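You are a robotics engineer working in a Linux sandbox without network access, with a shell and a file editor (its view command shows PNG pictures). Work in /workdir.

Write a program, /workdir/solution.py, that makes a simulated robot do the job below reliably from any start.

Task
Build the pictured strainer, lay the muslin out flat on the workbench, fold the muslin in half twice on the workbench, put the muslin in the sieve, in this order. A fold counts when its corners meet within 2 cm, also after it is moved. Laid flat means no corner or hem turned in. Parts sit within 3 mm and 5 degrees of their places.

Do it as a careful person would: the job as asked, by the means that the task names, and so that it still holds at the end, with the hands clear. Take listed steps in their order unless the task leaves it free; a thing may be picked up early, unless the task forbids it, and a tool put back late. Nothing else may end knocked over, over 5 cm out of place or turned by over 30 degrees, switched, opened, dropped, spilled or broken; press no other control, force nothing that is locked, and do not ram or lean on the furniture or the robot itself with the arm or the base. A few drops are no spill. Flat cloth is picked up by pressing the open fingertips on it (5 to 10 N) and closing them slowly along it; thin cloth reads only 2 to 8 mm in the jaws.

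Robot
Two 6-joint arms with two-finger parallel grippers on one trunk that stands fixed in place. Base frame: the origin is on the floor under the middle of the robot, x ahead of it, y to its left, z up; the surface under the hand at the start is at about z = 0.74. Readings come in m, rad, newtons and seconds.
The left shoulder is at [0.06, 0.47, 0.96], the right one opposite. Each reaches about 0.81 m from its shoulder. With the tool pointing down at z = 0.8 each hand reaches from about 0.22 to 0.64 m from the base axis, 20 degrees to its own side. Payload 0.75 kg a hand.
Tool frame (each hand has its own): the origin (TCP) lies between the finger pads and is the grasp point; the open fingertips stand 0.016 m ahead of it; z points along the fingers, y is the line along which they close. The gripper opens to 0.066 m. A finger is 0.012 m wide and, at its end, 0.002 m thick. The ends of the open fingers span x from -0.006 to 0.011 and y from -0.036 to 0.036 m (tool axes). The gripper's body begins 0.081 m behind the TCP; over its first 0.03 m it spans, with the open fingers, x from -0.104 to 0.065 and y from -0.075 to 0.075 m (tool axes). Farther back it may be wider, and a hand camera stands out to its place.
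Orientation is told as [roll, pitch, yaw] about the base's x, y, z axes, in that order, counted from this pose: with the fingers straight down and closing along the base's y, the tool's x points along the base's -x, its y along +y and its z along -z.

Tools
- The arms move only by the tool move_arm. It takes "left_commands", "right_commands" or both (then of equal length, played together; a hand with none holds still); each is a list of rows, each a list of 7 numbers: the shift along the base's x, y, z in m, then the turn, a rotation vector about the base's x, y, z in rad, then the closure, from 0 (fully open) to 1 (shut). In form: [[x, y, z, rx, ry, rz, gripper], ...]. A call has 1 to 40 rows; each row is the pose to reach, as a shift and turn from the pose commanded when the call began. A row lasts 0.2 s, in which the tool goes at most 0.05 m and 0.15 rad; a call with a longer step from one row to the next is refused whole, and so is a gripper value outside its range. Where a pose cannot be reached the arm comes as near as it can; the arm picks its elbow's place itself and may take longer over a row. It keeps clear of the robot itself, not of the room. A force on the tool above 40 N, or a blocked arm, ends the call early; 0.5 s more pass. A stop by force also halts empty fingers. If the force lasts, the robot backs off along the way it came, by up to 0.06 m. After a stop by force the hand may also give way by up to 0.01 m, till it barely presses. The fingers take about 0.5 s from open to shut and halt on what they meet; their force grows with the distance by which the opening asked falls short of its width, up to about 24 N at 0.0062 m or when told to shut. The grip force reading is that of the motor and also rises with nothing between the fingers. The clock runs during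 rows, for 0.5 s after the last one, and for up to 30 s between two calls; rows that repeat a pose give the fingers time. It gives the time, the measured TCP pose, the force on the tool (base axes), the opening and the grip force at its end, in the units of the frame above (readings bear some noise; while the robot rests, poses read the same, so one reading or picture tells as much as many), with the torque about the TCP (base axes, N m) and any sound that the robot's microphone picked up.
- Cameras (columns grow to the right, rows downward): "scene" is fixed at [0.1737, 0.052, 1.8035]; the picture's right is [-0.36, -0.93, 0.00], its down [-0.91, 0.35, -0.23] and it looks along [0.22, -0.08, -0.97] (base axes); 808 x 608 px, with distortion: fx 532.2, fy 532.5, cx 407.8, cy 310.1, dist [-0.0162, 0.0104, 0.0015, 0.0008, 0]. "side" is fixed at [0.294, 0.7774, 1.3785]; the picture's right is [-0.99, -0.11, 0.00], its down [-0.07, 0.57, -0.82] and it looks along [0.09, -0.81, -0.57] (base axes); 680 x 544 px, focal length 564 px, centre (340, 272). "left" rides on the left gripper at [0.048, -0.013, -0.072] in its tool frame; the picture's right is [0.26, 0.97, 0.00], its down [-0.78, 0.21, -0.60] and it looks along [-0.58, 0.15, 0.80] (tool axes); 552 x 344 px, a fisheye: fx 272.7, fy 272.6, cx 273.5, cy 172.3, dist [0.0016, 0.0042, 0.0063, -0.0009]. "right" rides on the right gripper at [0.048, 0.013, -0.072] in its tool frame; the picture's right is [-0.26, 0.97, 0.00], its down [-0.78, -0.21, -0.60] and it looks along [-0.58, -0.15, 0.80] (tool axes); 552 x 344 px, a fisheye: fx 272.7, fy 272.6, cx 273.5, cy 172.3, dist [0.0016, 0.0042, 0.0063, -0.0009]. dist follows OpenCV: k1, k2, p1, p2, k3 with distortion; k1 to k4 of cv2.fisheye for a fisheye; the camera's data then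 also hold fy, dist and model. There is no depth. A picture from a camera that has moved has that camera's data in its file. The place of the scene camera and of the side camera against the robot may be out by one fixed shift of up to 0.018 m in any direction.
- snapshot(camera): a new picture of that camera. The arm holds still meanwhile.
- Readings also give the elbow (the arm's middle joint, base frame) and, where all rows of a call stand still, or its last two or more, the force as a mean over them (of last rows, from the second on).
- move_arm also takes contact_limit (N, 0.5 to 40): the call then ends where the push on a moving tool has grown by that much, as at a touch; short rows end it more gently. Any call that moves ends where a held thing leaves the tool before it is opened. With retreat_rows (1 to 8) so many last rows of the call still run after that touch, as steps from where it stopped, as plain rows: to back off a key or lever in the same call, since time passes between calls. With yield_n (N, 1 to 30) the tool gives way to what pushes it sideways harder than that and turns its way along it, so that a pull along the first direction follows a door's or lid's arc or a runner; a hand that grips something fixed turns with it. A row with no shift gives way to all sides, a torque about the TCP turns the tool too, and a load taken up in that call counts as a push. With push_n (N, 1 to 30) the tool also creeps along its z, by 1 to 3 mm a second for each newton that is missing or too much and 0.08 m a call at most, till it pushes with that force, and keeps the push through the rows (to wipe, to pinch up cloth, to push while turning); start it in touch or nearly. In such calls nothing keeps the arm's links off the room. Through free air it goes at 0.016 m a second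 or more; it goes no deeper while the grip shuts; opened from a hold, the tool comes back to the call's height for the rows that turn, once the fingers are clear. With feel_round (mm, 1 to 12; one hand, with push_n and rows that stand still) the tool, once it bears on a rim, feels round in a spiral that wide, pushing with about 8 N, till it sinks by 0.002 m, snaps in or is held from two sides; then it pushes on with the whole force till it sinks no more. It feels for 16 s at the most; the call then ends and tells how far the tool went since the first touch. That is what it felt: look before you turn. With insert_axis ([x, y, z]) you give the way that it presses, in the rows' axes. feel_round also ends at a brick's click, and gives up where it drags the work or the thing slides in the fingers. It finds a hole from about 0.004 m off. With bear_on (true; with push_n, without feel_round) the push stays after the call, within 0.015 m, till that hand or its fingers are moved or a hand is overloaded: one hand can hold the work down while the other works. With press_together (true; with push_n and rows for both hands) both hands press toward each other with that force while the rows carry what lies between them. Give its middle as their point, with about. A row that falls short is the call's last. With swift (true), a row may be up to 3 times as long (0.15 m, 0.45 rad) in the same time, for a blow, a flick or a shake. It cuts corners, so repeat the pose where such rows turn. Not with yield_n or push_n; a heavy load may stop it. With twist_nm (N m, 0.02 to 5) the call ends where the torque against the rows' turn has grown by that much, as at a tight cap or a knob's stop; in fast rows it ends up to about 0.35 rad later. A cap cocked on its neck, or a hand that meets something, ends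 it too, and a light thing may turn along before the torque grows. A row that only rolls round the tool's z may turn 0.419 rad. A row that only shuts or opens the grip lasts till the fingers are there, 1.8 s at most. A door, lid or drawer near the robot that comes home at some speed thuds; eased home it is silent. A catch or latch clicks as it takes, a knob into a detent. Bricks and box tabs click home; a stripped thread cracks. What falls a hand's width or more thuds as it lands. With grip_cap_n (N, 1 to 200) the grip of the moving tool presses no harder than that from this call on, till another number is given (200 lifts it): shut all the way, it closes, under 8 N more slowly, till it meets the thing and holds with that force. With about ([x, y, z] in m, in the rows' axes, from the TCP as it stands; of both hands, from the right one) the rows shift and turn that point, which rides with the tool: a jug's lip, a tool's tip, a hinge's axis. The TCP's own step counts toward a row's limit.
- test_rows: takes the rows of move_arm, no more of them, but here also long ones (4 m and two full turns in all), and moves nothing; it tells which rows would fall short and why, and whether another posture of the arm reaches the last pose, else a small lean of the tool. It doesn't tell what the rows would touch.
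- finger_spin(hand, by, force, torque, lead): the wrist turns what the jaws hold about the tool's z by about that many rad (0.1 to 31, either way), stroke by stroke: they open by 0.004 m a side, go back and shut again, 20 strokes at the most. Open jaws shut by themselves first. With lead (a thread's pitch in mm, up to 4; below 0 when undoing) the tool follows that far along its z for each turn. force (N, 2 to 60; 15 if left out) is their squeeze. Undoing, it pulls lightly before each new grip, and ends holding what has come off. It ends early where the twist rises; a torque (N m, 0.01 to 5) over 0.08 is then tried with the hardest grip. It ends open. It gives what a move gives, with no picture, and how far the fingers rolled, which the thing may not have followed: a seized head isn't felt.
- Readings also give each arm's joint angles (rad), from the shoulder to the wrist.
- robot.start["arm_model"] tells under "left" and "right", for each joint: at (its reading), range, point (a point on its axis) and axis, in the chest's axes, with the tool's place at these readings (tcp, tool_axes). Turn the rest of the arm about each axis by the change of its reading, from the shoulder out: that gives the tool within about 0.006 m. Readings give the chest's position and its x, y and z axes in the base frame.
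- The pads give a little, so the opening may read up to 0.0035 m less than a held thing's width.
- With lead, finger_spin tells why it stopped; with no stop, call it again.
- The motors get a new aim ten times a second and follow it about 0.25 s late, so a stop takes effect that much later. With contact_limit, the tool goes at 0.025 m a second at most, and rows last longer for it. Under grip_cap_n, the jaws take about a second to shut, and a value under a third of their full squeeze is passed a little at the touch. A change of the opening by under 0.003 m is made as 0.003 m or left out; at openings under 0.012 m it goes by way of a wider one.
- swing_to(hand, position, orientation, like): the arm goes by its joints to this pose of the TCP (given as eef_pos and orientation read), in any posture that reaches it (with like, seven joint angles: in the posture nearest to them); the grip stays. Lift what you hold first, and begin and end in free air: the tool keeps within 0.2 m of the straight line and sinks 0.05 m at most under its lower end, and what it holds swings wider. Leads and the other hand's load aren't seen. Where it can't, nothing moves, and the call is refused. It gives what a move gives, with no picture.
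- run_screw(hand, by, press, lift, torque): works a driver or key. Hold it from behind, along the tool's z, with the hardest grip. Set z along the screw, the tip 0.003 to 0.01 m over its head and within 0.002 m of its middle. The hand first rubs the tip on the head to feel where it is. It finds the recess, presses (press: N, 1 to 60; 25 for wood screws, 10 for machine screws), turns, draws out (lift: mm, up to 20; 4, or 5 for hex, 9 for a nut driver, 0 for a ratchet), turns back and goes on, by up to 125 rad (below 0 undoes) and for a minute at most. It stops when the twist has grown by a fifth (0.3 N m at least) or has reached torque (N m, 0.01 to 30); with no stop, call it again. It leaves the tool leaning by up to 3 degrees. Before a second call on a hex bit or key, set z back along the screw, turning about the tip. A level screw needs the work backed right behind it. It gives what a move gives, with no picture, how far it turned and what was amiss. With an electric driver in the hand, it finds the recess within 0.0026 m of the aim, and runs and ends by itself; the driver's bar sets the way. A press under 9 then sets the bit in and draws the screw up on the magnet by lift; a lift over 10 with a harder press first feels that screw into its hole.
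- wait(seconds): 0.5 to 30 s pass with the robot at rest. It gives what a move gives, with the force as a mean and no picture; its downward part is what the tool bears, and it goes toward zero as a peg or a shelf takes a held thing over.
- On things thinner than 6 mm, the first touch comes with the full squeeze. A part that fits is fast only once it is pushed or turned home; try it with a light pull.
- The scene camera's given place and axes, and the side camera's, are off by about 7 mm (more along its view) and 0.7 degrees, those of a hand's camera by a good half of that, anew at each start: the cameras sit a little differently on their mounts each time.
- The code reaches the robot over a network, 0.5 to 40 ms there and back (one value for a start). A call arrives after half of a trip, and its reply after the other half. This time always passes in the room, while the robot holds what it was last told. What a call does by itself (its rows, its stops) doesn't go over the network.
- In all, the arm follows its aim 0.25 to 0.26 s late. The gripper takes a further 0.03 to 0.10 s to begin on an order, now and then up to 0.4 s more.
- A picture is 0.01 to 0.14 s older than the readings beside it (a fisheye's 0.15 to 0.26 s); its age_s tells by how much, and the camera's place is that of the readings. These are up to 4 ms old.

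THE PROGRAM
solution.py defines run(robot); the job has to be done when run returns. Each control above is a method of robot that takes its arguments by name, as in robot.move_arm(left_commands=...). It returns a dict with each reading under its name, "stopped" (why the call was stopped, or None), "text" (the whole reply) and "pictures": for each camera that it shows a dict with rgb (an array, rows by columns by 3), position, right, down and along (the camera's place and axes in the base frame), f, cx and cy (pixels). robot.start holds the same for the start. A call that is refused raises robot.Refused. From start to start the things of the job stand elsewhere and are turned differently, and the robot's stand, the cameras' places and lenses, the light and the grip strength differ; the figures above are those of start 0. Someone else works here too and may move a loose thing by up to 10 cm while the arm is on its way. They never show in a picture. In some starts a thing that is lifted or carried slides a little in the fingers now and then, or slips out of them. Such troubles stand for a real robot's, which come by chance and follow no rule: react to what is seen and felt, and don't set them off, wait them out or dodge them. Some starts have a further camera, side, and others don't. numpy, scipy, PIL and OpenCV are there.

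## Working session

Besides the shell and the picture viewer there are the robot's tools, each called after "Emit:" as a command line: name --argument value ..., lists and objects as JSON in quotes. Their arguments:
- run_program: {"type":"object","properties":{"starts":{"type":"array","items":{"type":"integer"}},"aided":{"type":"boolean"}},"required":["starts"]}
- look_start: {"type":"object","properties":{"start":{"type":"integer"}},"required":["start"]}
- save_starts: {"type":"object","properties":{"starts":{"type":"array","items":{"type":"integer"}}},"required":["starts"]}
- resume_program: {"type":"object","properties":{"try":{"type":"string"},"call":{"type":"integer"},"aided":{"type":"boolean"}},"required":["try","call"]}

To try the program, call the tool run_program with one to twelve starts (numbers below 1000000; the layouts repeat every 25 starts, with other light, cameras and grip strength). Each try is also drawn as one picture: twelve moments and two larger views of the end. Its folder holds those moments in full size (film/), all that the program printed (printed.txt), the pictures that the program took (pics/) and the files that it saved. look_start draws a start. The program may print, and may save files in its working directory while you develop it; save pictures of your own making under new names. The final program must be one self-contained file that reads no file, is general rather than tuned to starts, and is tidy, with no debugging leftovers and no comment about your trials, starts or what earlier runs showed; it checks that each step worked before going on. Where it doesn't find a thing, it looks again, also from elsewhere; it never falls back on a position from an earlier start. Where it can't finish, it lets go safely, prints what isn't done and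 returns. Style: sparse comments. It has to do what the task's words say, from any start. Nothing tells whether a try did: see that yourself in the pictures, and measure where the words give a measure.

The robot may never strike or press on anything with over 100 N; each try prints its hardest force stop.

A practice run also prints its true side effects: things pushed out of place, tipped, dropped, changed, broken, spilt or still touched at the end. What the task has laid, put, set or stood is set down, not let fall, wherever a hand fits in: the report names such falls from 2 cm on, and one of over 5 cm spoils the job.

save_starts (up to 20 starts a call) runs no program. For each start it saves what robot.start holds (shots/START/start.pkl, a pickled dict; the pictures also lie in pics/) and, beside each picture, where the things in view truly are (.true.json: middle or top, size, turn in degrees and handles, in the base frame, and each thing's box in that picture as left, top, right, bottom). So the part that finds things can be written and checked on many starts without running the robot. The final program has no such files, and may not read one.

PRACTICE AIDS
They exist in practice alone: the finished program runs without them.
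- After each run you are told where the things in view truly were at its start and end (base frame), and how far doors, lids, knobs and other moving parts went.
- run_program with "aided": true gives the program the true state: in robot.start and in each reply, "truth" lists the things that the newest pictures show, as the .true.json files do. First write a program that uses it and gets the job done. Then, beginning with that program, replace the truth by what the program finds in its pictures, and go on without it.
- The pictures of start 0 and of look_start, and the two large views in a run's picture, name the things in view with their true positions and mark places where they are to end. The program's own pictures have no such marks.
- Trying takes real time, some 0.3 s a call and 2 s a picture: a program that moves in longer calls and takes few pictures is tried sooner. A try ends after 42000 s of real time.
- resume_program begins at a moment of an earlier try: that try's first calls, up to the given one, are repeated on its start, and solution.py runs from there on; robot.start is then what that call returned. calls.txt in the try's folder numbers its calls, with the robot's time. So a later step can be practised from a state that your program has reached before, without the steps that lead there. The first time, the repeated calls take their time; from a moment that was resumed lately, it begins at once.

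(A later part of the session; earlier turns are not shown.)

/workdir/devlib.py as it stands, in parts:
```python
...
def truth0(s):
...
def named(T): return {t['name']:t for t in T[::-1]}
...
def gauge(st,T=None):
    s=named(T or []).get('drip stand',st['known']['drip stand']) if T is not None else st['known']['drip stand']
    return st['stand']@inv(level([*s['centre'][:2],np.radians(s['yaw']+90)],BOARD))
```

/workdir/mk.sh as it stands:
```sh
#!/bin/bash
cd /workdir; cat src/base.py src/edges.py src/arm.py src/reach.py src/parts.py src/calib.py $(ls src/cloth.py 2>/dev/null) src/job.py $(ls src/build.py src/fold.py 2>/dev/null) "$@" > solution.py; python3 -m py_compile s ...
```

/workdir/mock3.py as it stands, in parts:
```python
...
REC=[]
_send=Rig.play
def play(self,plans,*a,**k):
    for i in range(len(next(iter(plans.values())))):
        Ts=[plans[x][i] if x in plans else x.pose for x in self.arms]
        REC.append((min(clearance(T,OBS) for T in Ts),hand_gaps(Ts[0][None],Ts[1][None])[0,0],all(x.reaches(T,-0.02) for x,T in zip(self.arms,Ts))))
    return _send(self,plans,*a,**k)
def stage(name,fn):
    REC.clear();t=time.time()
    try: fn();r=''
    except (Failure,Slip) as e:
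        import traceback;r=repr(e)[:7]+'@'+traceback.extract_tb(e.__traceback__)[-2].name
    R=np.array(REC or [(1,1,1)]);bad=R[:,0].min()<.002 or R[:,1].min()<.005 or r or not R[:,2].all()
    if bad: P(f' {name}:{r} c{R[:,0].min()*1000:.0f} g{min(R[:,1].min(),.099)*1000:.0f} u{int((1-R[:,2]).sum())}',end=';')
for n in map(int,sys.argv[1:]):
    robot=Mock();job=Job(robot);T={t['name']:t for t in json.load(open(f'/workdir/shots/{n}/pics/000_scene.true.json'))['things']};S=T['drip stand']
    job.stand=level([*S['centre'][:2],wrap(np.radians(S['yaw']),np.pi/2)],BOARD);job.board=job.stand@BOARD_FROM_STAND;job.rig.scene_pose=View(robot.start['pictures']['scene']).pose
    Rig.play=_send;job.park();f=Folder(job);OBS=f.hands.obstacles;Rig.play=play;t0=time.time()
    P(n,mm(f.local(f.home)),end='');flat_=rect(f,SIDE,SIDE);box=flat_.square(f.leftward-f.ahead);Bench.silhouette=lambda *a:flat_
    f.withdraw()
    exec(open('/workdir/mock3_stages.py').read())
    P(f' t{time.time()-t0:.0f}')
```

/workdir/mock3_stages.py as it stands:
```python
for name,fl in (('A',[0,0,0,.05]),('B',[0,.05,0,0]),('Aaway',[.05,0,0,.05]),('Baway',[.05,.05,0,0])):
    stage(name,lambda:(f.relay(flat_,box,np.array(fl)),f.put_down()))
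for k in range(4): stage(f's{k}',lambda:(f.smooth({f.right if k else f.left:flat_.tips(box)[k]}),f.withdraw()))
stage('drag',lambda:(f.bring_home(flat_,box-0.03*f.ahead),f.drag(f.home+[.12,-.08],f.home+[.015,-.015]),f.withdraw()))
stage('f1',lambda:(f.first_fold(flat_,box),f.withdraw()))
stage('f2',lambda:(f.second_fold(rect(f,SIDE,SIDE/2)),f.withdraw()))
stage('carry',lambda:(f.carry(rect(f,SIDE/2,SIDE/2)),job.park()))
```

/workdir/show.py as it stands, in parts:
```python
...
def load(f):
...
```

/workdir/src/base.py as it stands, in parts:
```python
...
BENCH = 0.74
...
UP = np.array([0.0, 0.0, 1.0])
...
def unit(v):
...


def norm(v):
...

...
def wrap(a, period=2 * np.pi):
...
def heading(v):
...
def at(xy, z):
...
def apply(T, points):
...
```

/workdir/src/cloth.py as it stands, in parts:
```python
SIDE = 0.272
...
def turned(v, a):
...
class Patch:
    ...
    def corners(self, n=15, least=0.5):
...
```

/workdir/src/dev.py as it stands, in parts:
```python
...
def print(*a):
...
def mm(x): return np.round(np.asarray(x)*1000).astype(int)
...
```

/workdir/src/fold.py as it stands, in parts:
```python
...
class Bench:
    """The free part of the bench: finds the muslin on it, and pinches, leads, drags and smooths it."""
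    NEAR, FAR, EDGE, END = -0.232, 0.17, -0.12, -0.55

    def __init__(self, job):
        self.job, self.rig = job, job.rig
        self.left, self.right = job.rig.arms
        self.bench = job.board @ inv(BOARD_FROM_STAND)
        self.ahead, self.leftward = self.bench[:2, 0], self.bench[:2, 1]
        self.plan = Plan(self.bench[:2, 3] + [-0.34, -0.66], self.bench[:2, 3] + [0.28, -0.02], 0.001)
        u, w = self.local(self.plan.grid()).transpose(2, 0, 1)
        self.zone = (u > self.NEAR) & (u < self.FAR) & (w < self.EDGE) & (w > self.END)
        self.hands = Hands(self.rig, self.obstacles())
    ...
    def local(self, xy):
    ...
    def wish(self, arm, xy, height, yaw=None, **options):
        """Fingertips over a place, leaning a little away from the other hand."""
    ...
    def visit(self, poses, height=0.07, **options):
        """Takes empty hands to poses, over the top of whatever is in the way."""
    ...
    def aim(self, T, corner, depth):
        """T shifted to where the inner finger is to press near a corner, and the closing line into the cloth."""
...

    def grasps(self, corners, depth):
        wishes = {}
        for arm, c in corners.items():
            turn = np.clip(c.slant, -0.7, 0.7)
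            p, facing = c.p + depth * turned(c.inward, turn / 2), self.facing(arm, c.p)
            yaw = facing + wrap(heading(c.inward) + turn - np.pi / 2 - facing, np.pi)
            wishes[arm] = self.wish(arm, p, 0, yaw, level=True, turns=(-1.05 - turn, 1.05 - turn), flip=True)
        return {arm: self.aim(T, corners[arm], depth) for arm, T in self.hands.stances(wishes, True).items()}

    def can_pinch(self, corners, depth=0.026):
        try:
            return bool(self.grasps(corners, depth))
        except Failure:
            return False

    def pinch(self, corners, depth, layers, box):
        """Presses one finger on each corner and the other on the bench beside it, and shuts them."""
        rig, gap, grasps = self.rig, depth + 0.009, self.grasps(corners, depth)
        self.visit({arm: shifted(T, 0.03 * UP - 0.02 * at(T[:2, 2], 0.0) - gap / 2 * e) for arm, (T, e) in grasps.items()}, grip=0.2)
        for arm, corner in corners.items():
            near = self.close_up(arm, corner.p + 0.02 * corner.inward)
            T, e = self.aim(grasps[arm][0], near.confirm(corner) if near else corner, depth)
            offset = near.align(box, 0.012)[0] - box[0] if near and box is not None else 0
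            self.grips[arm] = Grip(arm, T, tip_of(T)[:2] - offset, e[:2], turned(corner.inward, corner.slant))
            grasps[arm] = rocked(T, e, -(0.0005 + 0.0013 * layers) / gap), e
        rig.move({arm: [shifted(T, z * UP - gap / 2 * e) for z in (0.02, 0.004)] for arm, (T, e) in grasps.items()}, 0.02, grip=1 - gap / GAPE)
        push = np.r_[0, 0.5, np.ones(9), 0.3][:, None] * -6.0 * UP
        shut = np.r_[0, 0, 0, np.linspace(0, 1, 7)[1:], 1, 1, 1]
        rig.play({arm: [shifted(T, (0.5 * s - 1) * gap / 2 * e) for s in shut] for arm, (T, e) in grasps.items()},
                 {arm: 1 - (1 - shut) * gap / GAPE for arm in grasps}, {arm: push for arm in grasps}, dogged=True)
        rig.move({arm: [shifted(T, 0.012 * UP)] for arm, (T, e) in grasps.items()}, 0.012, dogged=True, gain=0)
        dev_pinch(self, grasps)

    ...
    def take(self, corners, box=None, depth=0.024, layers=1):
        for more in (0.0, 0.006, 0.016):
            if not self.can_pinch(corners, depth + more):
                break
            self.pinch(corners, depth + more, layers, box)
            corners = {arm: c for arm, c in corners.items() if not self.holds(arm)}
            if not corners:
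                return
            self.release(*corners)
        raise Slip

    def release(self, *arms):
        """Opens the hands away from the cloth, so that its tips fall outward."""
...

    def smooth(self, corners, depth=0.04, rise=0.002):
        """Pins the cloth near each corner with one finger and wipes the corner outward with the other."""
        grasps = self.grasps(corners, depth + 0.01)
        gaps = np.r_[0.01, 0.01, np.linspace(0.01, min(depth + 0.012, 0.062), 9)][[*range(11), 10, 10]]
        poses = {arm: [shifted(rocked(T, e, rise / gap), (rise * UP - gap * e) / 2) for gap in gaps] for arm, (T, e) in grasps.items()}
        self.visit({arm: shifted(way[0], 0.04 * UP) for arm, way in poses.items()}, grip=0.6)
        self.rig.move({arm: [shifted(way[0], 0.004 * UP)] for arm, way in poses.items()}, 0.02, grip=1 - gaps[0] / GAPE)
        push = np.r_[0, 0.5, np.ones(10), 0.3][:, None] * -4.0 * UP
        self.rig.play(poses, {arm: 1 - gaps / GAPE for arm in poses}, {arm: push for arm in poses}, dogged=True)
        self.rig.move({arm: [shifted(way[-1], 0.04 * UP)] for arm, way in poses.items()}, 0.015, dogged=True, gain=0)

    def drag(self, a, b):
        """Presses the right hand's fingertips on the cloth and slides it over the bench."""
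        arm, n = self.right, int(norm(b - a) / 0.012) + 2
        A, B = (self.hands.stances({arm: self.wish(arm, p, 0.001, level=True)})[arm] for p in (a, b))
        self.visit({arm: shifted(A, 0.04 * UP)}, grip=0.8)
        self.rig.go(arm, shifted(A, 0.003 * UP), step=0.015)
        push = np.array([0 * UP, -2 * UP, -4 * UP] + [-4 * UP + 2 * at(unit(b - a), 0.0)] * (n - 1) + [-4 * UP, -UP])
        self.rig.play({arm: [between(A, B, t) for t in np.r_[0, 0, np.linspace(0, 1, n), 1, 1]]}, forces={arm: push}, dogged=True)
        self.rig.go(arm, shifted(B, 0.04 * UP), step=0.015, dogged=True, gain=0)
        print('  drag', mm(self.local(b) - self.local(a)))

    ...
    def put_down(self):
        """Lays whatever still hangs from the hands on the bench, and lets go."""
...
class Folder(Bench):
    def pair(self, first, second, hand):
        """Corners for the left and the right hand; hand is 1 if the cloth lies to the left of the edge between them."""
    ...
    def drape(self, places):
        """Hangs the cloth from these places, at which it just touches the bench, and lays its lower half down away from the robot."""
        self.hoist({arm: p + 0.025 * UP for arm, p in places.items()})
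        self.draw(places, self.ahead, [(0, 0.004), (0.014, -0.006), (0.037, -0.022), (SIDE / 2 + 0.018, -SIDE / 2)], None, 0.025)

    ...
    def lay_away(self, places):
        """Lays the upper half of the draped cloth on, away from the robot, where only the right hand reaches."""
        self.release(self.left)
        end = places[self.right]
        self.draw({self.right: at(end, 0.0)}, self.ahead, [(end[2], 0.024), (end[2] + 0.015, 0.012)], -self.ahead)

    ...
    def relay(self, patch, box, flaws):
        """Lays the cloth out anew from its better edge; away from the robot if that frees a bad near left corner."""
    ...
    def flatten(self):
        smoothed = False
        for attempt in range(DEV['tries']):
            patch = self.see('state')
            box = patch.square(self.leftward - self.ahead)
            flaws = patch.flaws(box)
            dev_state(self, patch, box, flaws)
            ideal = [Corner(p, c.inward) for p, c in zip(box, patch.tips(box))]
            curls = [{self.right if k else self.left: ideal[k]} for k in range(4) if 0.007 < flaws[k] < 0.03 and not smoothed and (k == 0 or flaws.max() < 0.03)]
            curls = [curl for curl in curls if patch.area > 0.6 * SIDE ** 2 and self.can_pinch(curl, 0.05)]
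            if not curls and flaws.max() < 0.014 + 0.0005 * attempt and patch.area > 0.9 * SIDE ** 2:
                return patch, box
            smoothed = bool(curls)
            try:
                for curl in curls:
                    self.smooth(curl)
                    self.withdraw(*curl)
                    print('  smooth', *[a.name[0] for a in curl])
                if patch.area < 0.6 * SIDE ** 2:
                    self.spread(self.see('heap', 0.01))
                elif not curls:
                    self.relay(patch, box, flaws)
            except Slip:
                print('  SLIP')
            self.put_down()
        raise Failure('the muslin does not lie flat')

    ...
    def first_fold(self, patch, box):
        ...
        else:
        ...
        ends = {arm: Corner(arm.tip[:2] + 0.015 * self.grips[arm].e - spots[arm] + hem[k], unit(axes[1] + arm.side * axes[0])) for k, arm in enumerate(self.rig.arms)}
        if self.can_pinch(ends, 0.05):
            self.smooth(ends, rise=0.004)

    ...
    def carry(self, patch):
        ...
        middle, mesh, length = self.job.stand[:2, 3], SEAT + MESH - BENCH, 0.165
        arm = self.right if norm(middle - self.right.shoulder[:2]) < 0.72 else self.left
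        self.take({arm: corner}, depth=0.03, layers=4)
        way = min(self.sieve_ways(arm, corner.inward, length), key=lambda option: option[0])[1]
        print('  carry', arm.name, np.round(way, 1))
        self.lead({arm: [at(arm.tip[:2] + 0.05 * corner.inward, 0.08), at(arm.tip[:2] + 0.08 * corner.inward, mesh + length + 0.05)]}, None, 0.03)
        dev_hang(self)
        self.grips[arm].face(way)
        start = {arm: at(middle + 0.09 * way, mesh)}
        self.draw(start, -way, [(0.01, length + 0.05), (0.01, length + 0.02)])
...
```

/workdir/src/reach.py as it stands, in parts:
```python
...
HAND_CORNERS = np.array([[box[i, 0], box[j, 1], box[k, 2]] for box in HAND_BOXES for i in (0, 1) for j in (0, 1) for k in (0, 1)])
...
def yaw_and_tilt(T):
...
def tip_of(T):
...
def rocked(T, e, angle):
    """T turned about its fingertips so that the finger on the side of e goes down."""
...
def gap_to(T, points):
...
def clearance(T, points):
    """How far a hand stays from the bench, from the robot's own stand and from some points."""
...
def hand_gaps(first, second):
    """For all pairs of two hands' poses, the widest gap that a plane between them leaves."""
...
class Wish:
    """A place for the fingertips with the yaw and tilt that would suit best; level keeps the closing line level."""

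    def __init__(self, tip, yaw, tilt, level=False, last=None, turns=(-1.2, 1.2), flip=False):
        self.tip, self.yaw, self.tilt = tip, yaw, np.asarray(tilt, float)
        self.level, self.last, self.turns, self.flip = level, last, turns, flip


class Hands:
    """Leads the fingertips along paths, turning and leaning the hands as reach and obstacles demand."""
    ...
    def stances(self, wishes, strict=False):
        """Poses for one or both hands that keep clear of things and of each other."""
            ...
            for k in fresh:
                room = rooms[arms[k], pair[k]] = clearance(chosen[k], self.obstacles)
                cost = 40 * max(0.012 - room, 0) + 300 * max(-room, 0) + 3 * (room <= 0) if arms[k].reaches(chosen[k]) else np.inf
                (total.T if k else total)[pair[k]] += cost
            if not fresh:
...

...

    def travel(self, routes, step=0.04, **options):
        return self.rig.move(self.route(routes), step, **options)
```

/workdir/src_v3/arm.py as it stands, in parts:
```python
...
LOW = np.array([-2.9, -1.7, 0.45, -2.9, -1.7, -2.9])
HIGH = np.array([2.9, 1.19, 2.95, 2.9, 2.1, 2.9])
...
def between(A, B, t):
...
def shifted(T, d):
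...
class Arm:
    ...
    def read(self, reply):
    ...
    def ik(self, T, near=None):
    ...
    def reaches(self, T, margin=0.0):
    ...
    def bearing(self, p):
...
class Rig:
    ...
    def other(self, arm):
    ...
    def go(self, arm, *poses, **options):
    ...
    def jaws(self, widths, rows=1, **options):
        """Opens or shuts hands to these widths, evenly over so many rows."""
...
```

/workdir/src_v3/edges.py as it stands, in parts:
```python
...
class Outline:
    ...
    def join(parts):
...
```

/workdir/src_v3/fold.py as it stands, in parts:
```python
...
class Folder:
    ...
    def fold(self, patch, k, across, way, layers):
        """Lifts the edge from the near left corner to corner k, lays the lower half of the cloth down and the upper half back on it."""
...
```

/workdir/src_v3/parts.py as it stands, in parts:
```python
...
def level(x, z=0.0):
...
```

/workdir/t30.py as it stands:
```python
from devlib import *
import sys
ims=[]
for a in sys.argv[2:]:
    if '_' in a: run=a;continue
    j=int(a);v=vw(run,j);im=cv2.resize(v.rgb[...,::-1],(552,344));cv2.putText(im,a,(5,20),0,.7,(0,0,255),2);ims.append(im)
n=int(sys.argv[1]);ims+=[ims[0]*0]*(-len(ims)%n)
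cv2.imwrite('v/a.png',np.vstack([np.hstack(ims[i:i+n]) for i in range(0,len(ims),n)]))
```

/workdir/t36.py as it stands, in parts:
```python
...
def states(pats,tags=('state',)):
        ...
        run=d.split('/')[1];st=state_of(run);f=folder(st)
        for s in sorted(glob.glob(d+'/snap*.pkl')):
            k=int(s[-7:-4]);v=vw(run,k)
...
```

```bash
cd /workdir && python3 - <<'E'
s=open('mock3.py').read()
a=s.index('def play(');b=s.index('for n in map')
s=s[:a]+'''def play(self,plans,*a,**k):
    fr=sys._getframe(1)
    while fr.f_code.co_name in('move','go','travel','lead'): fr=fr.f_back
    who=fr.f_code.co_name+('<'+fr.f_back.f_code.co_name if fr.f_code.co_name in('visit','draw','hoist') else '')
    N=len(next(iter(plans.values())));out={}
    for i in range(N):
        Ts=[plans[x][i] if x in plans else x.pose for x in self.arms];g=hand_gaps(Ts[0][None],Ts[1][None])[0,0]
        if g<.004: out['gap']=min(out.get('gap',(9,)),(round(g*1000),i,N))
        for x,T in zip(self.arms,Ts):
            if x not in plans: continue
            X,_,Z=apply(T,HAND_CORNERS[8:]).T;q=x.ik(T)
            for key,v in (('obs',gap_to(T,OBS)),('stand',np.maximum(X-.172,Z-.89).min()),('bench',Z.min()-BENCH+.004)):
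                if v<0: out[x.name[0]+key]=min(out.get(x.name[0]+key,(9,)),(round(v*1000),i,N))
            for j in np.flatnonzero((q<LOW-.02)|(q>HIGH+.03)): out[x.name[0]+'q%d'%j]=(i,N)
            if i and abs(wrap(q[3]-x.ik(plans[x][i-1])[3],np.pi))>.6: out[x.name[0]+'sing']=(i,N)
    if out: REC.append(who+' '+' '.join(k+str(v).replace(' ','') for k,v in out.items()))
    return _send(self,plans,*a,**k)
def stage(name,fn):
    REC.clear()
    try: fn();r=''
    except (Failure,Slip) as e:
        import traceback;r=repr(e)[:7]+'@'+traceback.extract_tb(e.__traceback__)[-2].name
    if r or REC: P(f'\\n  {name}:{r}',' | '.join(REC),end='')
'''+s[b:]
open('mock3.py','w').write(s)
E
(python3 mock3.py 0 1 2 > /tmp/a.txt 2>&1 & python3 mock3.py 4 9 > /tmp/b.txt 2>&1; wait); cat /tmp/a.txt /tmp/b.txt
```

```text
0 [-208 -166]
  A: draw<lay lobs(-17,10,22)
  B: visit<pinch robs(-9,13,14) | pinch robs(-15,1,3) | pinch robs(-12,0,12) | pinch robs(-3,0,3) | draw<lay lobs(-1,8,20)
  Aaway: release lq1(4,5) lq2(4,5)
  Baway: visit<pinch robs(-9,13,14) | pinch robs(-15,1,3) | pinch robs(-12,0,12) | pinch robs(-3,0,3) | release lq2(4,5)
  s0: visit<smooth lobs(-15,14,15) | smooth lobs(-13,0,4) | smooth lobs(-12,0,13)
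  f1: visit<smooth lobs(-26,25,26) | smooth lobs(-36,3,4) | smooth lobs(-35,0,13) t12
1 [-216 -142]
  A: draw<lay lobs(-10,9,25)
  B: pinch robs(-1,0,3) | pinch robs(-1,0,12) rq1(2,12) | draw<lay lobs(-14,17,29)
  Aaway: release lobs(0,0,5)
  Baway: pinch robs(-1,0,3) | pinch robs(-1,0,12) rq1(2,12) | release lq1(4,5) lq2(4,5)
  s0:Failure@grasps 
  s3: smooth robs(-3,8,13) | smooth robs(-6,0,4)
  drag: drag robs(-4,7,16)
  carry: park rq2(0,17) t12
2 [-216 -238]
  s0: visit<smooth lq1(21,22) lq2(21,22) | smooth lq1(3,4) lq2(3,4) | smooth lq1(3,13) lq2(2,13)
  f1: visit<smooth gap(-55,11,12) lq1(11,12) lq2(11,12) | smooth gap(-55,4,5) lq1(4,5) lq2(4,5) | smooth gap(-55,0,13) lq1(4,13) lq2(4,13)
  f2: pinch robs(-7,3,4) | pinch robs(-7,0,12) t12
4 [-188 -182]
  B: pinch robs(-3,0,3) | pinch robs(-2,0,12)
  Baway: pinch robs(-3,0,3) | pinch robs(-2,0,12) | release lq2(4,5)
  s0: smooth lobs(-9,3,4) | smooth lobs(-11,0,13)
  f1: visit<smooth lobs(-2,21,24) lq1(23,24) lq2(23,24) | smooth lobs(-13,2,4) lq1(3,4) lq2(3,4) | smooth lobs(-15,0,13) lq1(2,13) lq2(2,13) t14
9 [-212 -142]
  A: visit<pinch rstand(-3,21,23) | pinch rstand(-11,1,4) rq5(3,4) | pinch rstand(-11,0,12) rq5(11,12) | draw<lay lobs(-10,7,22)
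  B: pinch robs(0,0,3) | hoist<lay lobs(0,2,29) | draw<lay lobs(-20,12,31) | release lstand(-4,4,5)
  Aaway: visit<pinch rstand(-3,21,23) | pinch rstand(-11,0,3) rq5(2,3) | pinch rstand(-11,0,12) rq5(11,12) | draw<drape lobs(-5,10,12) | release lobs(-1,0,5)
  Baway: pinch robs(0,0,3) | draw<drape lobs(-3,12,15) | release lobs(-1,0,5) lq1(4,5) lq2(4,5)
  s0: visit<smooth lobs(-13,14,15) | smooth lobs(-14,0,4) | smooth lobs(-2,3,13)
  s1: smooth rstand(-3,10,13) | smooth rstand(-3,2,4)
  drag: drag robs(-17,8,16)
  f1: visit<pinch rstand(-3,21,23) | pinch rstand(-11,0,3) rq5(2,3) | pinch rstand(-11,0,12) rq5(11,12) | draw<drape lobs(-5,10,12) | visit<smooth lobs(-15,29,30) | smooth lobs(-19,3,4) | smooth lobs(-21,0,13)
  carry: pinch rstand(-10,1,4) | pinch rstand(-10,0,12) | pinch rstand(-2,0,2) | release rq2(4,5) | park rq2(0,16) t13
```

```bash
cd /workdir && cp mock3_stages.py mock3_all.py && cat > mock3_stages.py <<'E'
_route=Hands.route
def route(self,routes,starts=None):
    r=_route(self,routes,starts)
    if sys._getframe(3).f_code.co_name=='draw':
        P()
        for T in [f.left.pose]+r[f.left]:
            y,t=yaw_and_tilt(T);P(mm(f.local(tip_of(T))),mm(tip_of(T)[2]-BENCH),'yaw',round(np.degrees(y)),'tilt',t.round(2),mm(clearance(T,OBS)))
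    return r
Hands.route=route
stage('A',lambda:(f.relay(flat_,box,np.array([0,0,0,.05])),f.put_down()))
Hands.route=_route
E
python3 mock3.py 0 9
```

```text
0 [-208 -166]
[  95 -175] 283 yaw -89 tilt [ 0.9  -1.07] 59
[  81 -178] 258 yaw -89 tilt [ 0.82 -1.01] 45
[  54 -178] 232 yaw -89 tilt [ 0.67 -0.87] 41
[  27 -178] 206 yaw -89 tilt [ 0.59 -0.81] 29
[   0 -178] 181 yaw -89 tilt [ 0.51 -0.74] 18
[ -27 -178] 155 yaw -88 tilt [ 0.42 -0.67] 7
[ -58 -173] 129 yaw -88 tilt [ 0.13 -0.65] 2
[ -82 -178] 102 yaw -88 tilt [ 0.71 -0.36] 4
[-109 -178] 77 yaw -88 tilt [ 0.71 -0.36] 12
[-136 -178] 51 yaw -88 tilt [ 0.52 -0.31] 15
[-163 -178] 26 yaw -88 tilt [ 0.31 -0.39] 13
[-188 -178] 14 yaw -88 tilt [ 0.06 -0.39] 15

  A: draw<lay lobs(-17,10,22) t2
9 [-212 -142]
[  65 -152] 283 yaw -95 tilt [ 0.87 -1.22] 48
[  52 -154] 258 yaw -95 tilt [ 0.8  -1.15] 34
[  25 -154] 229 yaw -94 tilt [ 0.65 -1.01] 35
[  -3 -154] 200 yaw -93 tilt [ 0.52 -0.85] 24
[ -30 -154] 171 yaw -92 tilt [ 0.45 -0.78] 8
[ -58 -154] 142 yaw -68 tilt [ 0.89 -0.46] 2
[ -85 -154] 112 yaw -90 tilt [ 0.78 -0.44] 1
[-112 -154] 83 yaw -89 tilt [ 0.78 -0.44] 10
[-140 -154] 55 yaw -88 tilt [ 0.5  -0.49] 18
[-167 -154] 26 yaw -88 tilt [ 0.26 -0.5 ] 17
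[-192 -154] 14 yaw -88 tilt [ 0.01 -0.5 ] 18

  A: visit<pinch rstand(-3,21,23) | pinch rstand(-11,1,4) rq5(3,4) | pinch rstand(-11,0,12) rq5(11,12) | draw<lay lobs(-10,7,22) t2
```

```bash
cd /workdir && python3 - <<'E'
s=open('src/reach.py').read()
s=s.replace('''    """A place for the fingertips with the yaw and tilt that would suit best; level keeps the closing line level."""

    def __init__(self, tip, yaw, tilt, level=False, last=None, turns=(-1.2, 1.2), flip=False):
        self.tip, self.yaw, self.tilt = tip, yaw, np.asarray(tilt, float)
        self.level, self.last, self.turns, self.flip = level, last, turns, flip
''','''    """A place for the fingertips with the yaw and tilt that would suit best.

    With level the closing line stays level; work gives the poses that the hand will take there, which must be free too."""

    def __init__(self, tip, yaw, tilt, level=False, last=None, turns=(-1.2, 1.2), flip=False, work=lambda T: [T]):
        self.tip, self.yaw, self.tilt = tip, yaw, np.asarray(tilt, float)
        self.level, self.last, self.turns, self.flip, self.work = level, last, turns, flip, work
''')
s=s.replace('''                room = rooms[arms[k], pair[k]] = clearance(chosen[k], self.obstacles)
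                cost = 40 * max(0.012 - room, 0) + 300 * max(-room, 0) + 3 * (room <= 0) if arms[k].reaches(chosen[k]) else np.inf
''','''                work = wishes[arms[k]].work(chosen[k])
                room = rooms[arms[k], pair[k]] = min(clearance(T, self.obstacles) for T in work)
                cost = 40 * max(0.012 - room, 0) + 300 * max(-room, 0) + 3 * (room <= 0) if all(map(arms[k].reaches, work)) else np.inf
''')
a=s.index('    def route(self');b=s.index('    def travel(')
s=s[:a]+'''    def route(self, routes):
        """Each route lists places for the fingertips and ends in a pose; gives poses in which the hands turn evenly on the way."""
        places = {arm: np.array([arm.tip, *way, tip_of(T)]) for arm, (way, T) in routes.items()}
        marks = np.r_[0, np.cumsum(np.max([norm(np.diff(p, axis=0)) for p in places.values()], 0) + 1e-6)]
        times = np.concatenate([np.linspace(a, b, int(np.ceil((b - a) / 0.04)) + 1)[1:] for a, b in zip(marks, marks[1:])])[:-1]

        def attitude(arm, T):
            yaw, tilt = yaw_and_tilt(T)
            return np.r_[arm.bearing(T[:3, 3]) + wrap(yaw - arm.bearing(T[:3, 3])), tilt]

        def blend(t, keys):
            return np.array([np.interp(t, sorted(keys), column) for column in zip(*(keys[k] for k in sorted(keys)))])

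        keys = {arm: {0.1 * marks[-1]: attitude(arm, arm.pose), 0.82 * marks[-1]: attitude(arm, T)} for arm, (_, T) in routes.items()}
        for _ in range(4):
            paths, strays = {arm: [arm.pose] for arm in routes}, []
            for t in times:
                wishes = {}
                for arm, path in paths.items():
                    now, last = blend(t, keys[arm]), attitude(arm, path[-1])
                    wishes[arm] = Wish(blend(t, dict(zip(marks, places[arm]))), now[0], now[1:], last=(last[0], last[1:]))
                for arm, T in self.stances(wishes).items():
                    paths[arm].append(T)
            for arm, path in paths.items():
                path.append(routes[arm][1])
                rooms = [clearance(between(A, B, 0.5), self.obstacles) for A, B in zip(path, path[1:])]
                strays += [(norm(attitude(arm, path[i + 1]) - blend(t, keys[arm])), arm, t, path[i + 1]) for i, t in enumerate(times) if min(rooms[i:i + 2]) < 0.002]
            stray, arm, t, T = max(strays, key=lambda s: s[0], default=[0] * 4)
            if stray < 0.1:
                break
            keys[arm][t] = attitude(arm, T)
        return {arm: path[1:] for arm, path in paths.items()}

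'''+s[b:]
open('src/reach.py','w').write(s)
s=open('src/fold.py').read()
a=s.index('    def grasps(');b=s.index('    def pinch(')
s=s[:a]+'''    def grasps(self, corners, depth, rock):
        def work(T, corner):
            T, e = self.aim(T, corner, depth)
            return [shifted(rocked(T, e, rock), -d * e) for d in (0.006, 0.005 + depth / 2)]

        wishes = {}
        for arm, c in corners.items():
            turn = np.clip(c.slant, -0.7, 0.7)
            p, facing = c.p + 0.7 * depth * turned(c.inward, turn / 2), self.facing(arm, c.p)
            yaw = facing + wrap(heading(c.inward) + turn - np.pi / 2 - facing, np.pi)
            wishes[arm] = self.wish(arm, p, 0, yaw, level=True, turns=(-1.05 - turn, 1.05 - turn), flip=True, work=lambda T, c=c: work(T, c))
        return {arm: self.aim(T, corners[arm], depth) for arm, T in self.hands.stances(wishes, True).items()}

    def can_pinch(self, corners, depth=0.026, rock=-0.055):
        try:
            return bool(self.grasps(corners, depth, rock))
        except Failure:
            return False

'''+s[b:]
s=s.replace('''    def pinch(self, corners, depth, layers, box):''','''    def pinch(self, corners, depth, rock, box):''')
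s=s.replace("self.grasps(corners, depth)\n        self.visit({arm: shifted(T, 0.03","self.grasps(corners, depth, rock)\n        self.visit({arm: shifted(T, 0.03")
s=s.replace("rocked(T, e, -(0.0005 + 0.0013 * layers) / gap), e","rocked(T, e, rock), e")
s=s.replace('''            if not self.can_pinch(corners, depth + more):
                break
            self.pinch(corners, depth + more, layers, box)
''','''            rock = -(0.0005 + 0.0013 * layers) / (depth + more + 0.009)
            if not self.can_pinch(corners, depth + more, rock):
                break
            self.pinch(corners, depth + more, rock, box)
''')
s=s.replace('''    def smooth(self, corners, depth=0.04, rise=0.002):
        """Pins the cloth near each corner with one finger and wipes the corner outward with the other."""
        grasps = self.grasps(corners, depth + 0.01)
        gaps = np.r_[0.01, 0.01, np.linspace(0.01, min(depth + 0.012, 0.062), 9)][[*range(11), 10, 10]]
        poses = {arm: [shifted(rocked(T, e, rise / gap), (rise * UP - gap * e) / 2) for gap in gaps] for arm, (T, e) in grasps.items()}
''','''    def smooth(self, corners):
        """Pins the cloth near each corner with one finger and wipes the corner outward with the other."""
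        depth, rock = self.WIPE
        gaps = np.linspace(0.012, depth + 0.002, 9)[[0, 0, *range(9), 8, 8]]
        poses = {arm: [shifted(rocked(T, e, rock), gap / 2 * (rock * UP - e)) for gap in gaps] for arm, (T, e) in self.grasps(corners, depth, rock).items()}
''')
s=s.replace("-0.232, 0.17, -0.12, -0.55\n","-0.232, 0.17, -0.12, -0.55\n    WIPE = 0.046, 0.08\n")
s=s.replace("self.can_pinch(curl, 0.05)","self.can_pinch(curl, *self.WIPE)")
s=s.replace('''        if self.can_pinch(ends, 0.05):
            self.smooth(ends, rise=0.004)''','''        ends = {arm: c for arm, c in ends.items() if self.can_pinch({arm: c}, *self.WIPE)}
        if ends and self.can_pinch(ends, *self.WIPE):
            self.smooth(ends)
            print('  smooth', *[a.name[0] for a in ends])''')
s=s.replace('''        self.release(self.left)
        end =''','''        self.rig.jaws({self.left: 0.03})
        end =''')
s=s.replace("(SIDE / 2 + 0.018, -SIDE / 2)]","(SIDE / 2 + 0.004, 0.004 - SIDE / 2)]")
a=s.index("        arm, n = self.right, int(norm(b - a)");b=s.index("        self.rig.go(arm, shifted(B, 0.04")
s=s[:a]+'''        arm = self.right
        A, B = (self.hands.stances({arm: self.wish(arm, p, 0.001)})[arm] for p in (a, b))
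        self.visit({arm: shifted(A, 0.04 * UP)}, grip=0.8)
        self.rig.go(arm, shifted(A, 0.002 * UP), step=0.015)
        path = self.hands.route({arm: (at(np.linspace(a, b, int(norm(b - a) / 0.014) + 2)[1:-1], BENCH + 0.001), B)})[arm]
        push = [-2 * UP, -4 * UP] + [-4 * UP + 2 * at(unit(b - a), 0.0)] * len(path) + [-4 * UP, -UP]
        self.rig.play({arm: [A, A, *path, B, B]}, forces={arm: push}, dogged=True)
'''+s[b:]
open('src/fold.py','w').write(s)
E
sed -i 's/f.carry(f.see(.packet.,0.008));job.park()/f.carry(f.see("packet",0.008));f.withdraw()/' src/exp18.py; sed -i 's/SIDE\/2,SIDE\/2)),job.park()/SIDE\/2,SIDE\/2)),f.withdraw()/' mock3_all.py; cp mock3_all.py mock3_stages.py
./mk.sh src/dev.py src/exp18.py;(python3 mock3.py 0 1 2 3 5 > /tmp/a.txt 2>&1 & python3 mock3.py 4 6 9 15 21 > /tmp/b.txt 2>&1; wait); cat /tmp/a.txt /tmp/b.txt
```

```text
0 [-208 -166]
  A: draw<lay lobs(-10,7,22)
  B: draw<lay lobs(-2,14,27)
  s0: visit<smooth lobs(-3,13,14) | smooth lobs(-4,1,4)
  f1: visit<smooth lobs(-2,22,23) | smooth lobs(-2,1,4) t18
1 [-216 -142]
  A: draw<lay lobs(-13,8,24)
  B: draw<lay lobs(-17,13,35)
  Baway: draw<lay_away robs(-11,2,16)
  s0:Failure@grasps  t16
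2 [-216 -238]
  f1: visit<smooth gap(-1,8,9) | smooth gap(-1,0,4) | smooth gap(-1,0,13) t12
3 [-216 -142]
  A: draw<lay lobs(-10,7,21)
  B: draw<lay lobs(-19,14,38)
  s0: smooth lobs(0,0,4) t15
5 [-192 -182] t14
4 [-188 -182] t13
6 [-216 -142]
  A: draw<lay lobs(-11,8,25)
  B: draw<lay lobs(-20,12,31) | release lstand(-1,4,5)
  Aaway: draw<drape lobs(-3,11,14)
  s0:Failure@grasps 
  f1: draw<drape lobs(-2,10,13) | visit<smooth lobs(0,22,23) | smooth lobs(-1,0,4)
  carry: release rq2(4,5) t17
9 [-212 -142]
  A: draw<lay lobs(-8,6,21)
  B: hoist<lay lobs(-1,4,37) | draw<lay lobs(-1,8,28) lstand(-1,19,28)
  s0:Failure@grasps 
  drag: drag rsing(9,13)
  carry: release rq2(4,5) t19
15 [-216 -142]
  A: draw<lay lobs(-9,10,27)
  B: draw<lay lobs(-22,11,26)
  Baway: visit<withdraw lobs(0,0,22)
  s0:Failure@grasps  t18
21 [-192 -202]
  carry: release rq2(4,5) t14
```

```bash
cd /workdir && cat > mock3_stages.py <<'E'
_route=Hands.route
def route(self,routes):
    r=_route(self,routes)
    if sys._getframe(3).f_code.co_name=='draw':
        P();L=[f.left.pose]+r[f.left]
        for T,N in zip(L,L[1:]+L[-1:]):
            y,t=yaw_and_tilt(T);P(mm(f.local(tip_of(T))),mm(tip_of(T)[2]-BENCH),'yaw',round(np.degrees(y)),'tilt',t.round(2),mm(clearance(T,OBS)),mm(clearance(between(T,N,.5),OBS)))
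    return r
Hands.route=route
stage('A',lambda:(f.relay(flat_,box,np.array([0,0,0,.05])),f.put_down()))
stage('B',lambda:(f.relay(flat_,box,np.array([0,.05,0,0])),f.put_down()))
Hands.route=_route
E
python3 mock3.py 1
```

```text
1 [-216 -142]
[  43 -133] 283 yaw -95 tilt [ 0.96 -1.16] 51 32
[  38 -144] 258 yaw -95 tilt [ 1.   -1.25] 14 12
[  21 -154] 229 yaw -94 tilt [ 0.85 -1.11] 10 7
[  -7 -154] 201 yaw -81 tilt [ 0.7  -0.97] 13 10
[ -34 -154] 171 yaw -92 tilt [ 0.57 -0.82] 4 -12
[ -62 -154] 141 yaw -91 tilt [ 1.04 -0.54] 0 6
[ -89 -154] 111 yaw -102 tilt [ 1.   -0.46] 11 15
[-116 -154] 83 yaw -89 tilt [ 0.81 -0.4 ] 15 13
[-144 -154] 55 yaw -88 tilt [ 0.44 -0.54] 15 18
[-171 -154] 27 yaw -88 tilt [ 0.26 -0.54] 22 21
[-196 -154] 15 yaw -88 tilt [ 0.02 -0.6 ] 21 21

  A: draw<lay lobs(-13,8,24)
[  42 -135] 285 yaw 152 tilt [ 0.96 -1.16] 27 19
[  34 -140] 259 yaw 152 tilt [ 0.89 -1.09] 12 -1
[  21 -154] 228 yaw -176 tilt [ 0.85 -1.11] 7 3
[  -7 -154] 199 yaw 176 tilt [ 0.7  -0.97] 7 6
[ -34 -154] 171 yaw 168 tilt [ 0.72 -0.7 ] 1 -18
[ -64 -150] 140 yaw -131 tilt [ 1.01 -0.47] 1 7
[ -89 -154] 113 yaw -163 tilt [ 0.85 -0.42] 12 13
[-116 -154] 85 yaw 166 tilt [ 0.7  -0.38] 16 15
[-144 -154] 56 yaw 140 tilt [ 0.46 -0.38] 20 29
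[-171 -154] 27 yaw 138 tilt [ 0.46 -0.38] 34 26
[-196 -154] 14 yaw 136 tilt [ 0.36 -0.34] 19 19

  B: draw<lay lobs(-17,13,35) t8
```

```bash
cd /workdir && python3 - <<'E'
s=open('src/reach.py').read()
s=s.replace('''                work = wishes[arms[k]].work(chosen[k])
                room = rooms[arms[k], pair[k]] = min(clearance(T, self.obstacles) for T in work)
                cost = 40 * max(0.012 - room, 0) + 300 * max(-room, 0) + 3 * (room <= 0) if all(map(arms[k].reaches, work)) else np.inf
''','''                work = wishes[arms[k]].work(chosen[k])
                room = rooms[arms[k], pair[k]] = min(min(clearance(T, self.obstacles), float(arms[k].reaches(T))) for T in work)
                cost = 40 * max(0.012 - room, 0) + 300 * max(0.004 - room, 0) + 2 * (room <= 0) if arms[k].reaches(chosen[k]) else np.inf
''')
a=s.index('    def route(self');b=s.index('    def travel(')
s=s[:a]+'''    def route(self, routes):
        """Each route lists places for the fingertips and ends in a pose; gives poses in which the hands turn evenly on the way."""
        places = {arm: np.array([arm.tip, *way, tip_of(T)]) for arm, (way, T) in routes.items()}
        marks = np.r_[0, np.cumsum(np.max([norm(np.diff(p, axis=0)) for p in places.values()], 0) + 1e-6)]
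        times = np.concatenate([[0]] + [np.linspace(a, b, int(np.ceil((b - a) / 0.04)) + 1)[1:] for a, b in zip(marks, marks[1:])])
        steps = [{arm: arm.pose for arm in routes}] + [{arm: T for arm, (_, T) in routes.items()}] * (len(times) - 1)

        def attitude(arm, T):
            yaw, tilt = yaw_and_tilt(T)
            return np.r_[arm.bearing(T[:3, 3]) + wrap(yaw - arm.bearing(T[:3, 3])), tilt]

        def swept(A, B):
            return [between(A, B, t) for t in (0, 0.35, 0.7)]

        def wish(arm, i, neighbour, careful):
            first, final, last = (attitude(arm, steps[k][arm]) for k in (0, -1, neighbour))
            now = first + np.clip(1.4 * times[i] / marks[-1] - 0.15, 0, 1) * (final - first)
            now += 0.6 * careful * (last - now)
            return Wish(np.array([np.interp(times[i], marks, c) for c in places[arm].T]), now[0], now[1:], last=(last[0], last[1:]),
                        work=lambda T: swept(T, steps[neighbour][arm]) if careful else [T])

        inner = range(1, len(times) - 1)
        for i in inner:
            steps[i] = self.stances({arm: wish(arm, i, i - 1, False) for arm in routes})
        for side in (1, -1):
            for i in inner[::-side]:
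                tight = {arm: min(clearance(T, self.obstacles) for T in swept(steps[i][arm], steps[i + side][arm])) < 0.002 for arm in routes}
                if any(tight.values()):
                    steps[i] = self.stances({arm: wish(arm, i, i + side, tight[arm]) for arm in routes})
        return {arm: [step[arm] for step in steps[1:]] for arm in routes}

'''+s[b:]
open('src/reach.py','w').write(s)
E
./mk.sh src/dev.py src/exp18.py; python3 mock3.py 1;cp mock3_stages.py mock3_one.py; cp mock3_all.py mock3_stages.py;(python3 mock3.py 0 1 3 > /tmp/a.txt 2>&1 & python3 mock3.py 6 9 15 > /tmp/b.txt 2>&1; wait); cat /tmp/a.txt /tmp/b.txt
```

```text
1 [-216 -142]
[  43 -133] 283 yaw -95 tilt [ 0.96 -1.16] 51 32
[  38 -144] 258 yaw -95 tilt [ 1.   -1.25] 14 24
[  10 -142] 228 yaw -101 tilt [ 0.73 -0.95] 28 12
[  -7 -154] 200 yaw -86 tilt [ 0.7  -0.97] 9 12
[ -34 -154] 172 yaw -88 tilt [ 0.4  -0.95] 4 -6
[ -62 -154] 139 yaw -124 tilt [ 0.83 -0.56] -5 5
[ -94 -144] 111 yaw -110 tilt [ 0.82 -0.37] 11 11
[-116 -154] 83 yaw -89 tilt [ 0.81 -0.4 ] 15 13
[-144 -154] 55 yaw -88 tilt [ 0.44 -0.54] 15 18
[-171 -154] 27 yaw -88 tilt [ 0.26 -0.54] 22 21
[-196 -154] 15 yaw -88 tilt [ 0.02 -0.6 ] 21 21

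  A: draw<lay lobs(-7,15,30)
[  42 -135] 285 yaw 152 tilt [ 0.96 -1.16] 27 19
[  34 -140] 259 yaw 152 tilt [ 0.89 -1.09] 12 34
[  10 -142] 228 yaw -111 tilt [ 0.73 -0.95] 28 8
[  -7 -154] 200 yaw -83 tilt [ 0.88 -0.81] 8 10
[ -34 -154] 171 yaw -90 tilt [ 0.56 -0.81] 4 -4
[ -62 -154] 139 yaw -129 tilt [ 0.83 -0.56] -5 3
[ -89 -154] 114 yaw -165 tilt [ 1.   -0.46] 12 14
[-116 -154] 85 yaw 142 tilt [ 0.81 -0.4 ] 14 16
[-144 -154] 56 yaw 140 tilt [ 0.46 -0.38] 20 29
[-171 -154] 27 yaw 138 tilt [ 0.46 -0.38] 34 26
[-196 -154] 14 yaw 136 tilt [ 0.36 -0.34] 19 19

  B: draw<lay lobs(-4,23,48) t9
0 [-208 -166]
  s0: visit<smooth lobs(-3,13,14) | smooth lobs(-4,1,4)
  f1: visit<smooth lobs(-2,22,23) | smooth lobs(-2,1,4) t17
1 [-216 -142]
  A: draw<lay lobs(-7,15,30)
  B: draw<lay lobs(-4,23,48)
  Baway: draw<lay_away robs(-6,1,27)
  s0:Failure@grasps  t19
3 [-216 -142]
  A: draw<lay lobs(-7,11,26)
  B: draw<lay lobs(-3,16,51)
  s0: smooth lobs(0,0,4) t16
6 [-216 -142]
  A: draw<lay lobs(-15,9,28)
  B: draw<lay lobs(-5,27,52) | release lstand(-1,4,5)
  Aaway: draw<drape lobs(-1,13,15)
  s0:Failure@grasps 
  f1: draw<drape lobs(-1,12,14) | smooth lobs(-1,0,4)
  carry: release rq2(4,5) t21
9 [-212 -142]
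  B: draw<lay lobs(-2,11,28)
  s0:Failure@grasps 
  drag: drag rsing(10,13)
  carry: release rq2(4,5) t21
15 [-216 -142]
  A: draw<lay lobs(-17,9,24)
  B: draw<lay lobs(-5,26,51)
  s0:Failure@grasps  t16
```

```bash
cd /workdir && ls runs/029_start13 | grep -v snap; python3 - <<'E'
from devlib import *
for d in sorted(glob.glob('runs/0[12]*')):
    fs=sorted(glob.glob(d+'/snap*.pkl'));s=int(d.split('start')[1]);a=named(truth0(s))['drip stand']
    for f in fs[::-1][:3]:
        b=named(load(f)[3] or []).get('drip stand')
        if b and 'centre' in b:
            m=norm(np.subtract(a['centre'],b['centre']))
            if m>.025: print(d,round(m,3),wrap(a['yaw']-b['yaw'],90))
            break
E
```

```text
build.txt
built.pkl
calls.txt
film
film.png
log.txt
pics
printed.txt
solution.py
state.pkl
runs/016_start5 0.117 -20.0
runs/022_start11 0.121 -36.0
runs/022_start13 0.147 -39.0
runs/022_start16 0.031 -16.0
runs/022_start5 0.064 -29.0
runs/027_start1 0.094 -5.0
runs/029_start13 0.074 -39.0
runs/029_start4 0.201 -28.0
```

```bash
cd /workdir && sed -i 's/    Rig.play=_send;job.park()/    job.stand=job.stand@level([*eval(os.environ.get("SH","0,0")),0]);Rig.play=_send;job.park()/' mock3.py; for sh in 0,0.1 0.045,0.045; do (SH=$sh python3 mock3.py 0 1 3 6 9 15 > /tmp/$sh.txt 2>&1 &) ; done; sleep 125; cat /tmp/0,0.1.txt /tmp/0.045,0.045.txt; python3 t30.py 2 030_start17 $(ls runs/030_start17/snap* | tail -4 | sed 's/.*snap0*//;s/.pkl//')
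```

```text
0 [-208 -166] t13
1 [-216 -142]
  s0:Failure@grasps  t13
3 [-216 -142] t12
6 [-216 -142]
  carry: release rq2(4,5) t14
9 [-212 -142]
  B: release rstand(-3,3,5)
  carry: release rq2(4,5) t15
15 [-216 -142]
  s0:Failure@grasps  t12
0 [-208 -166]
  carry: release rq2(4,5) t13
1 [-216 -142]
  s0:Failure@grasps  t12
3 [-216 -142] t13
6 [-216 -142]
  carry: release rq2(4,5) t14
9 [-212 -142]
  B: release rstand(-4,3,5)
  carry: release rq2(4,5) t15
15 [-216 -142]
  s0:Failure@grasps  t13
```

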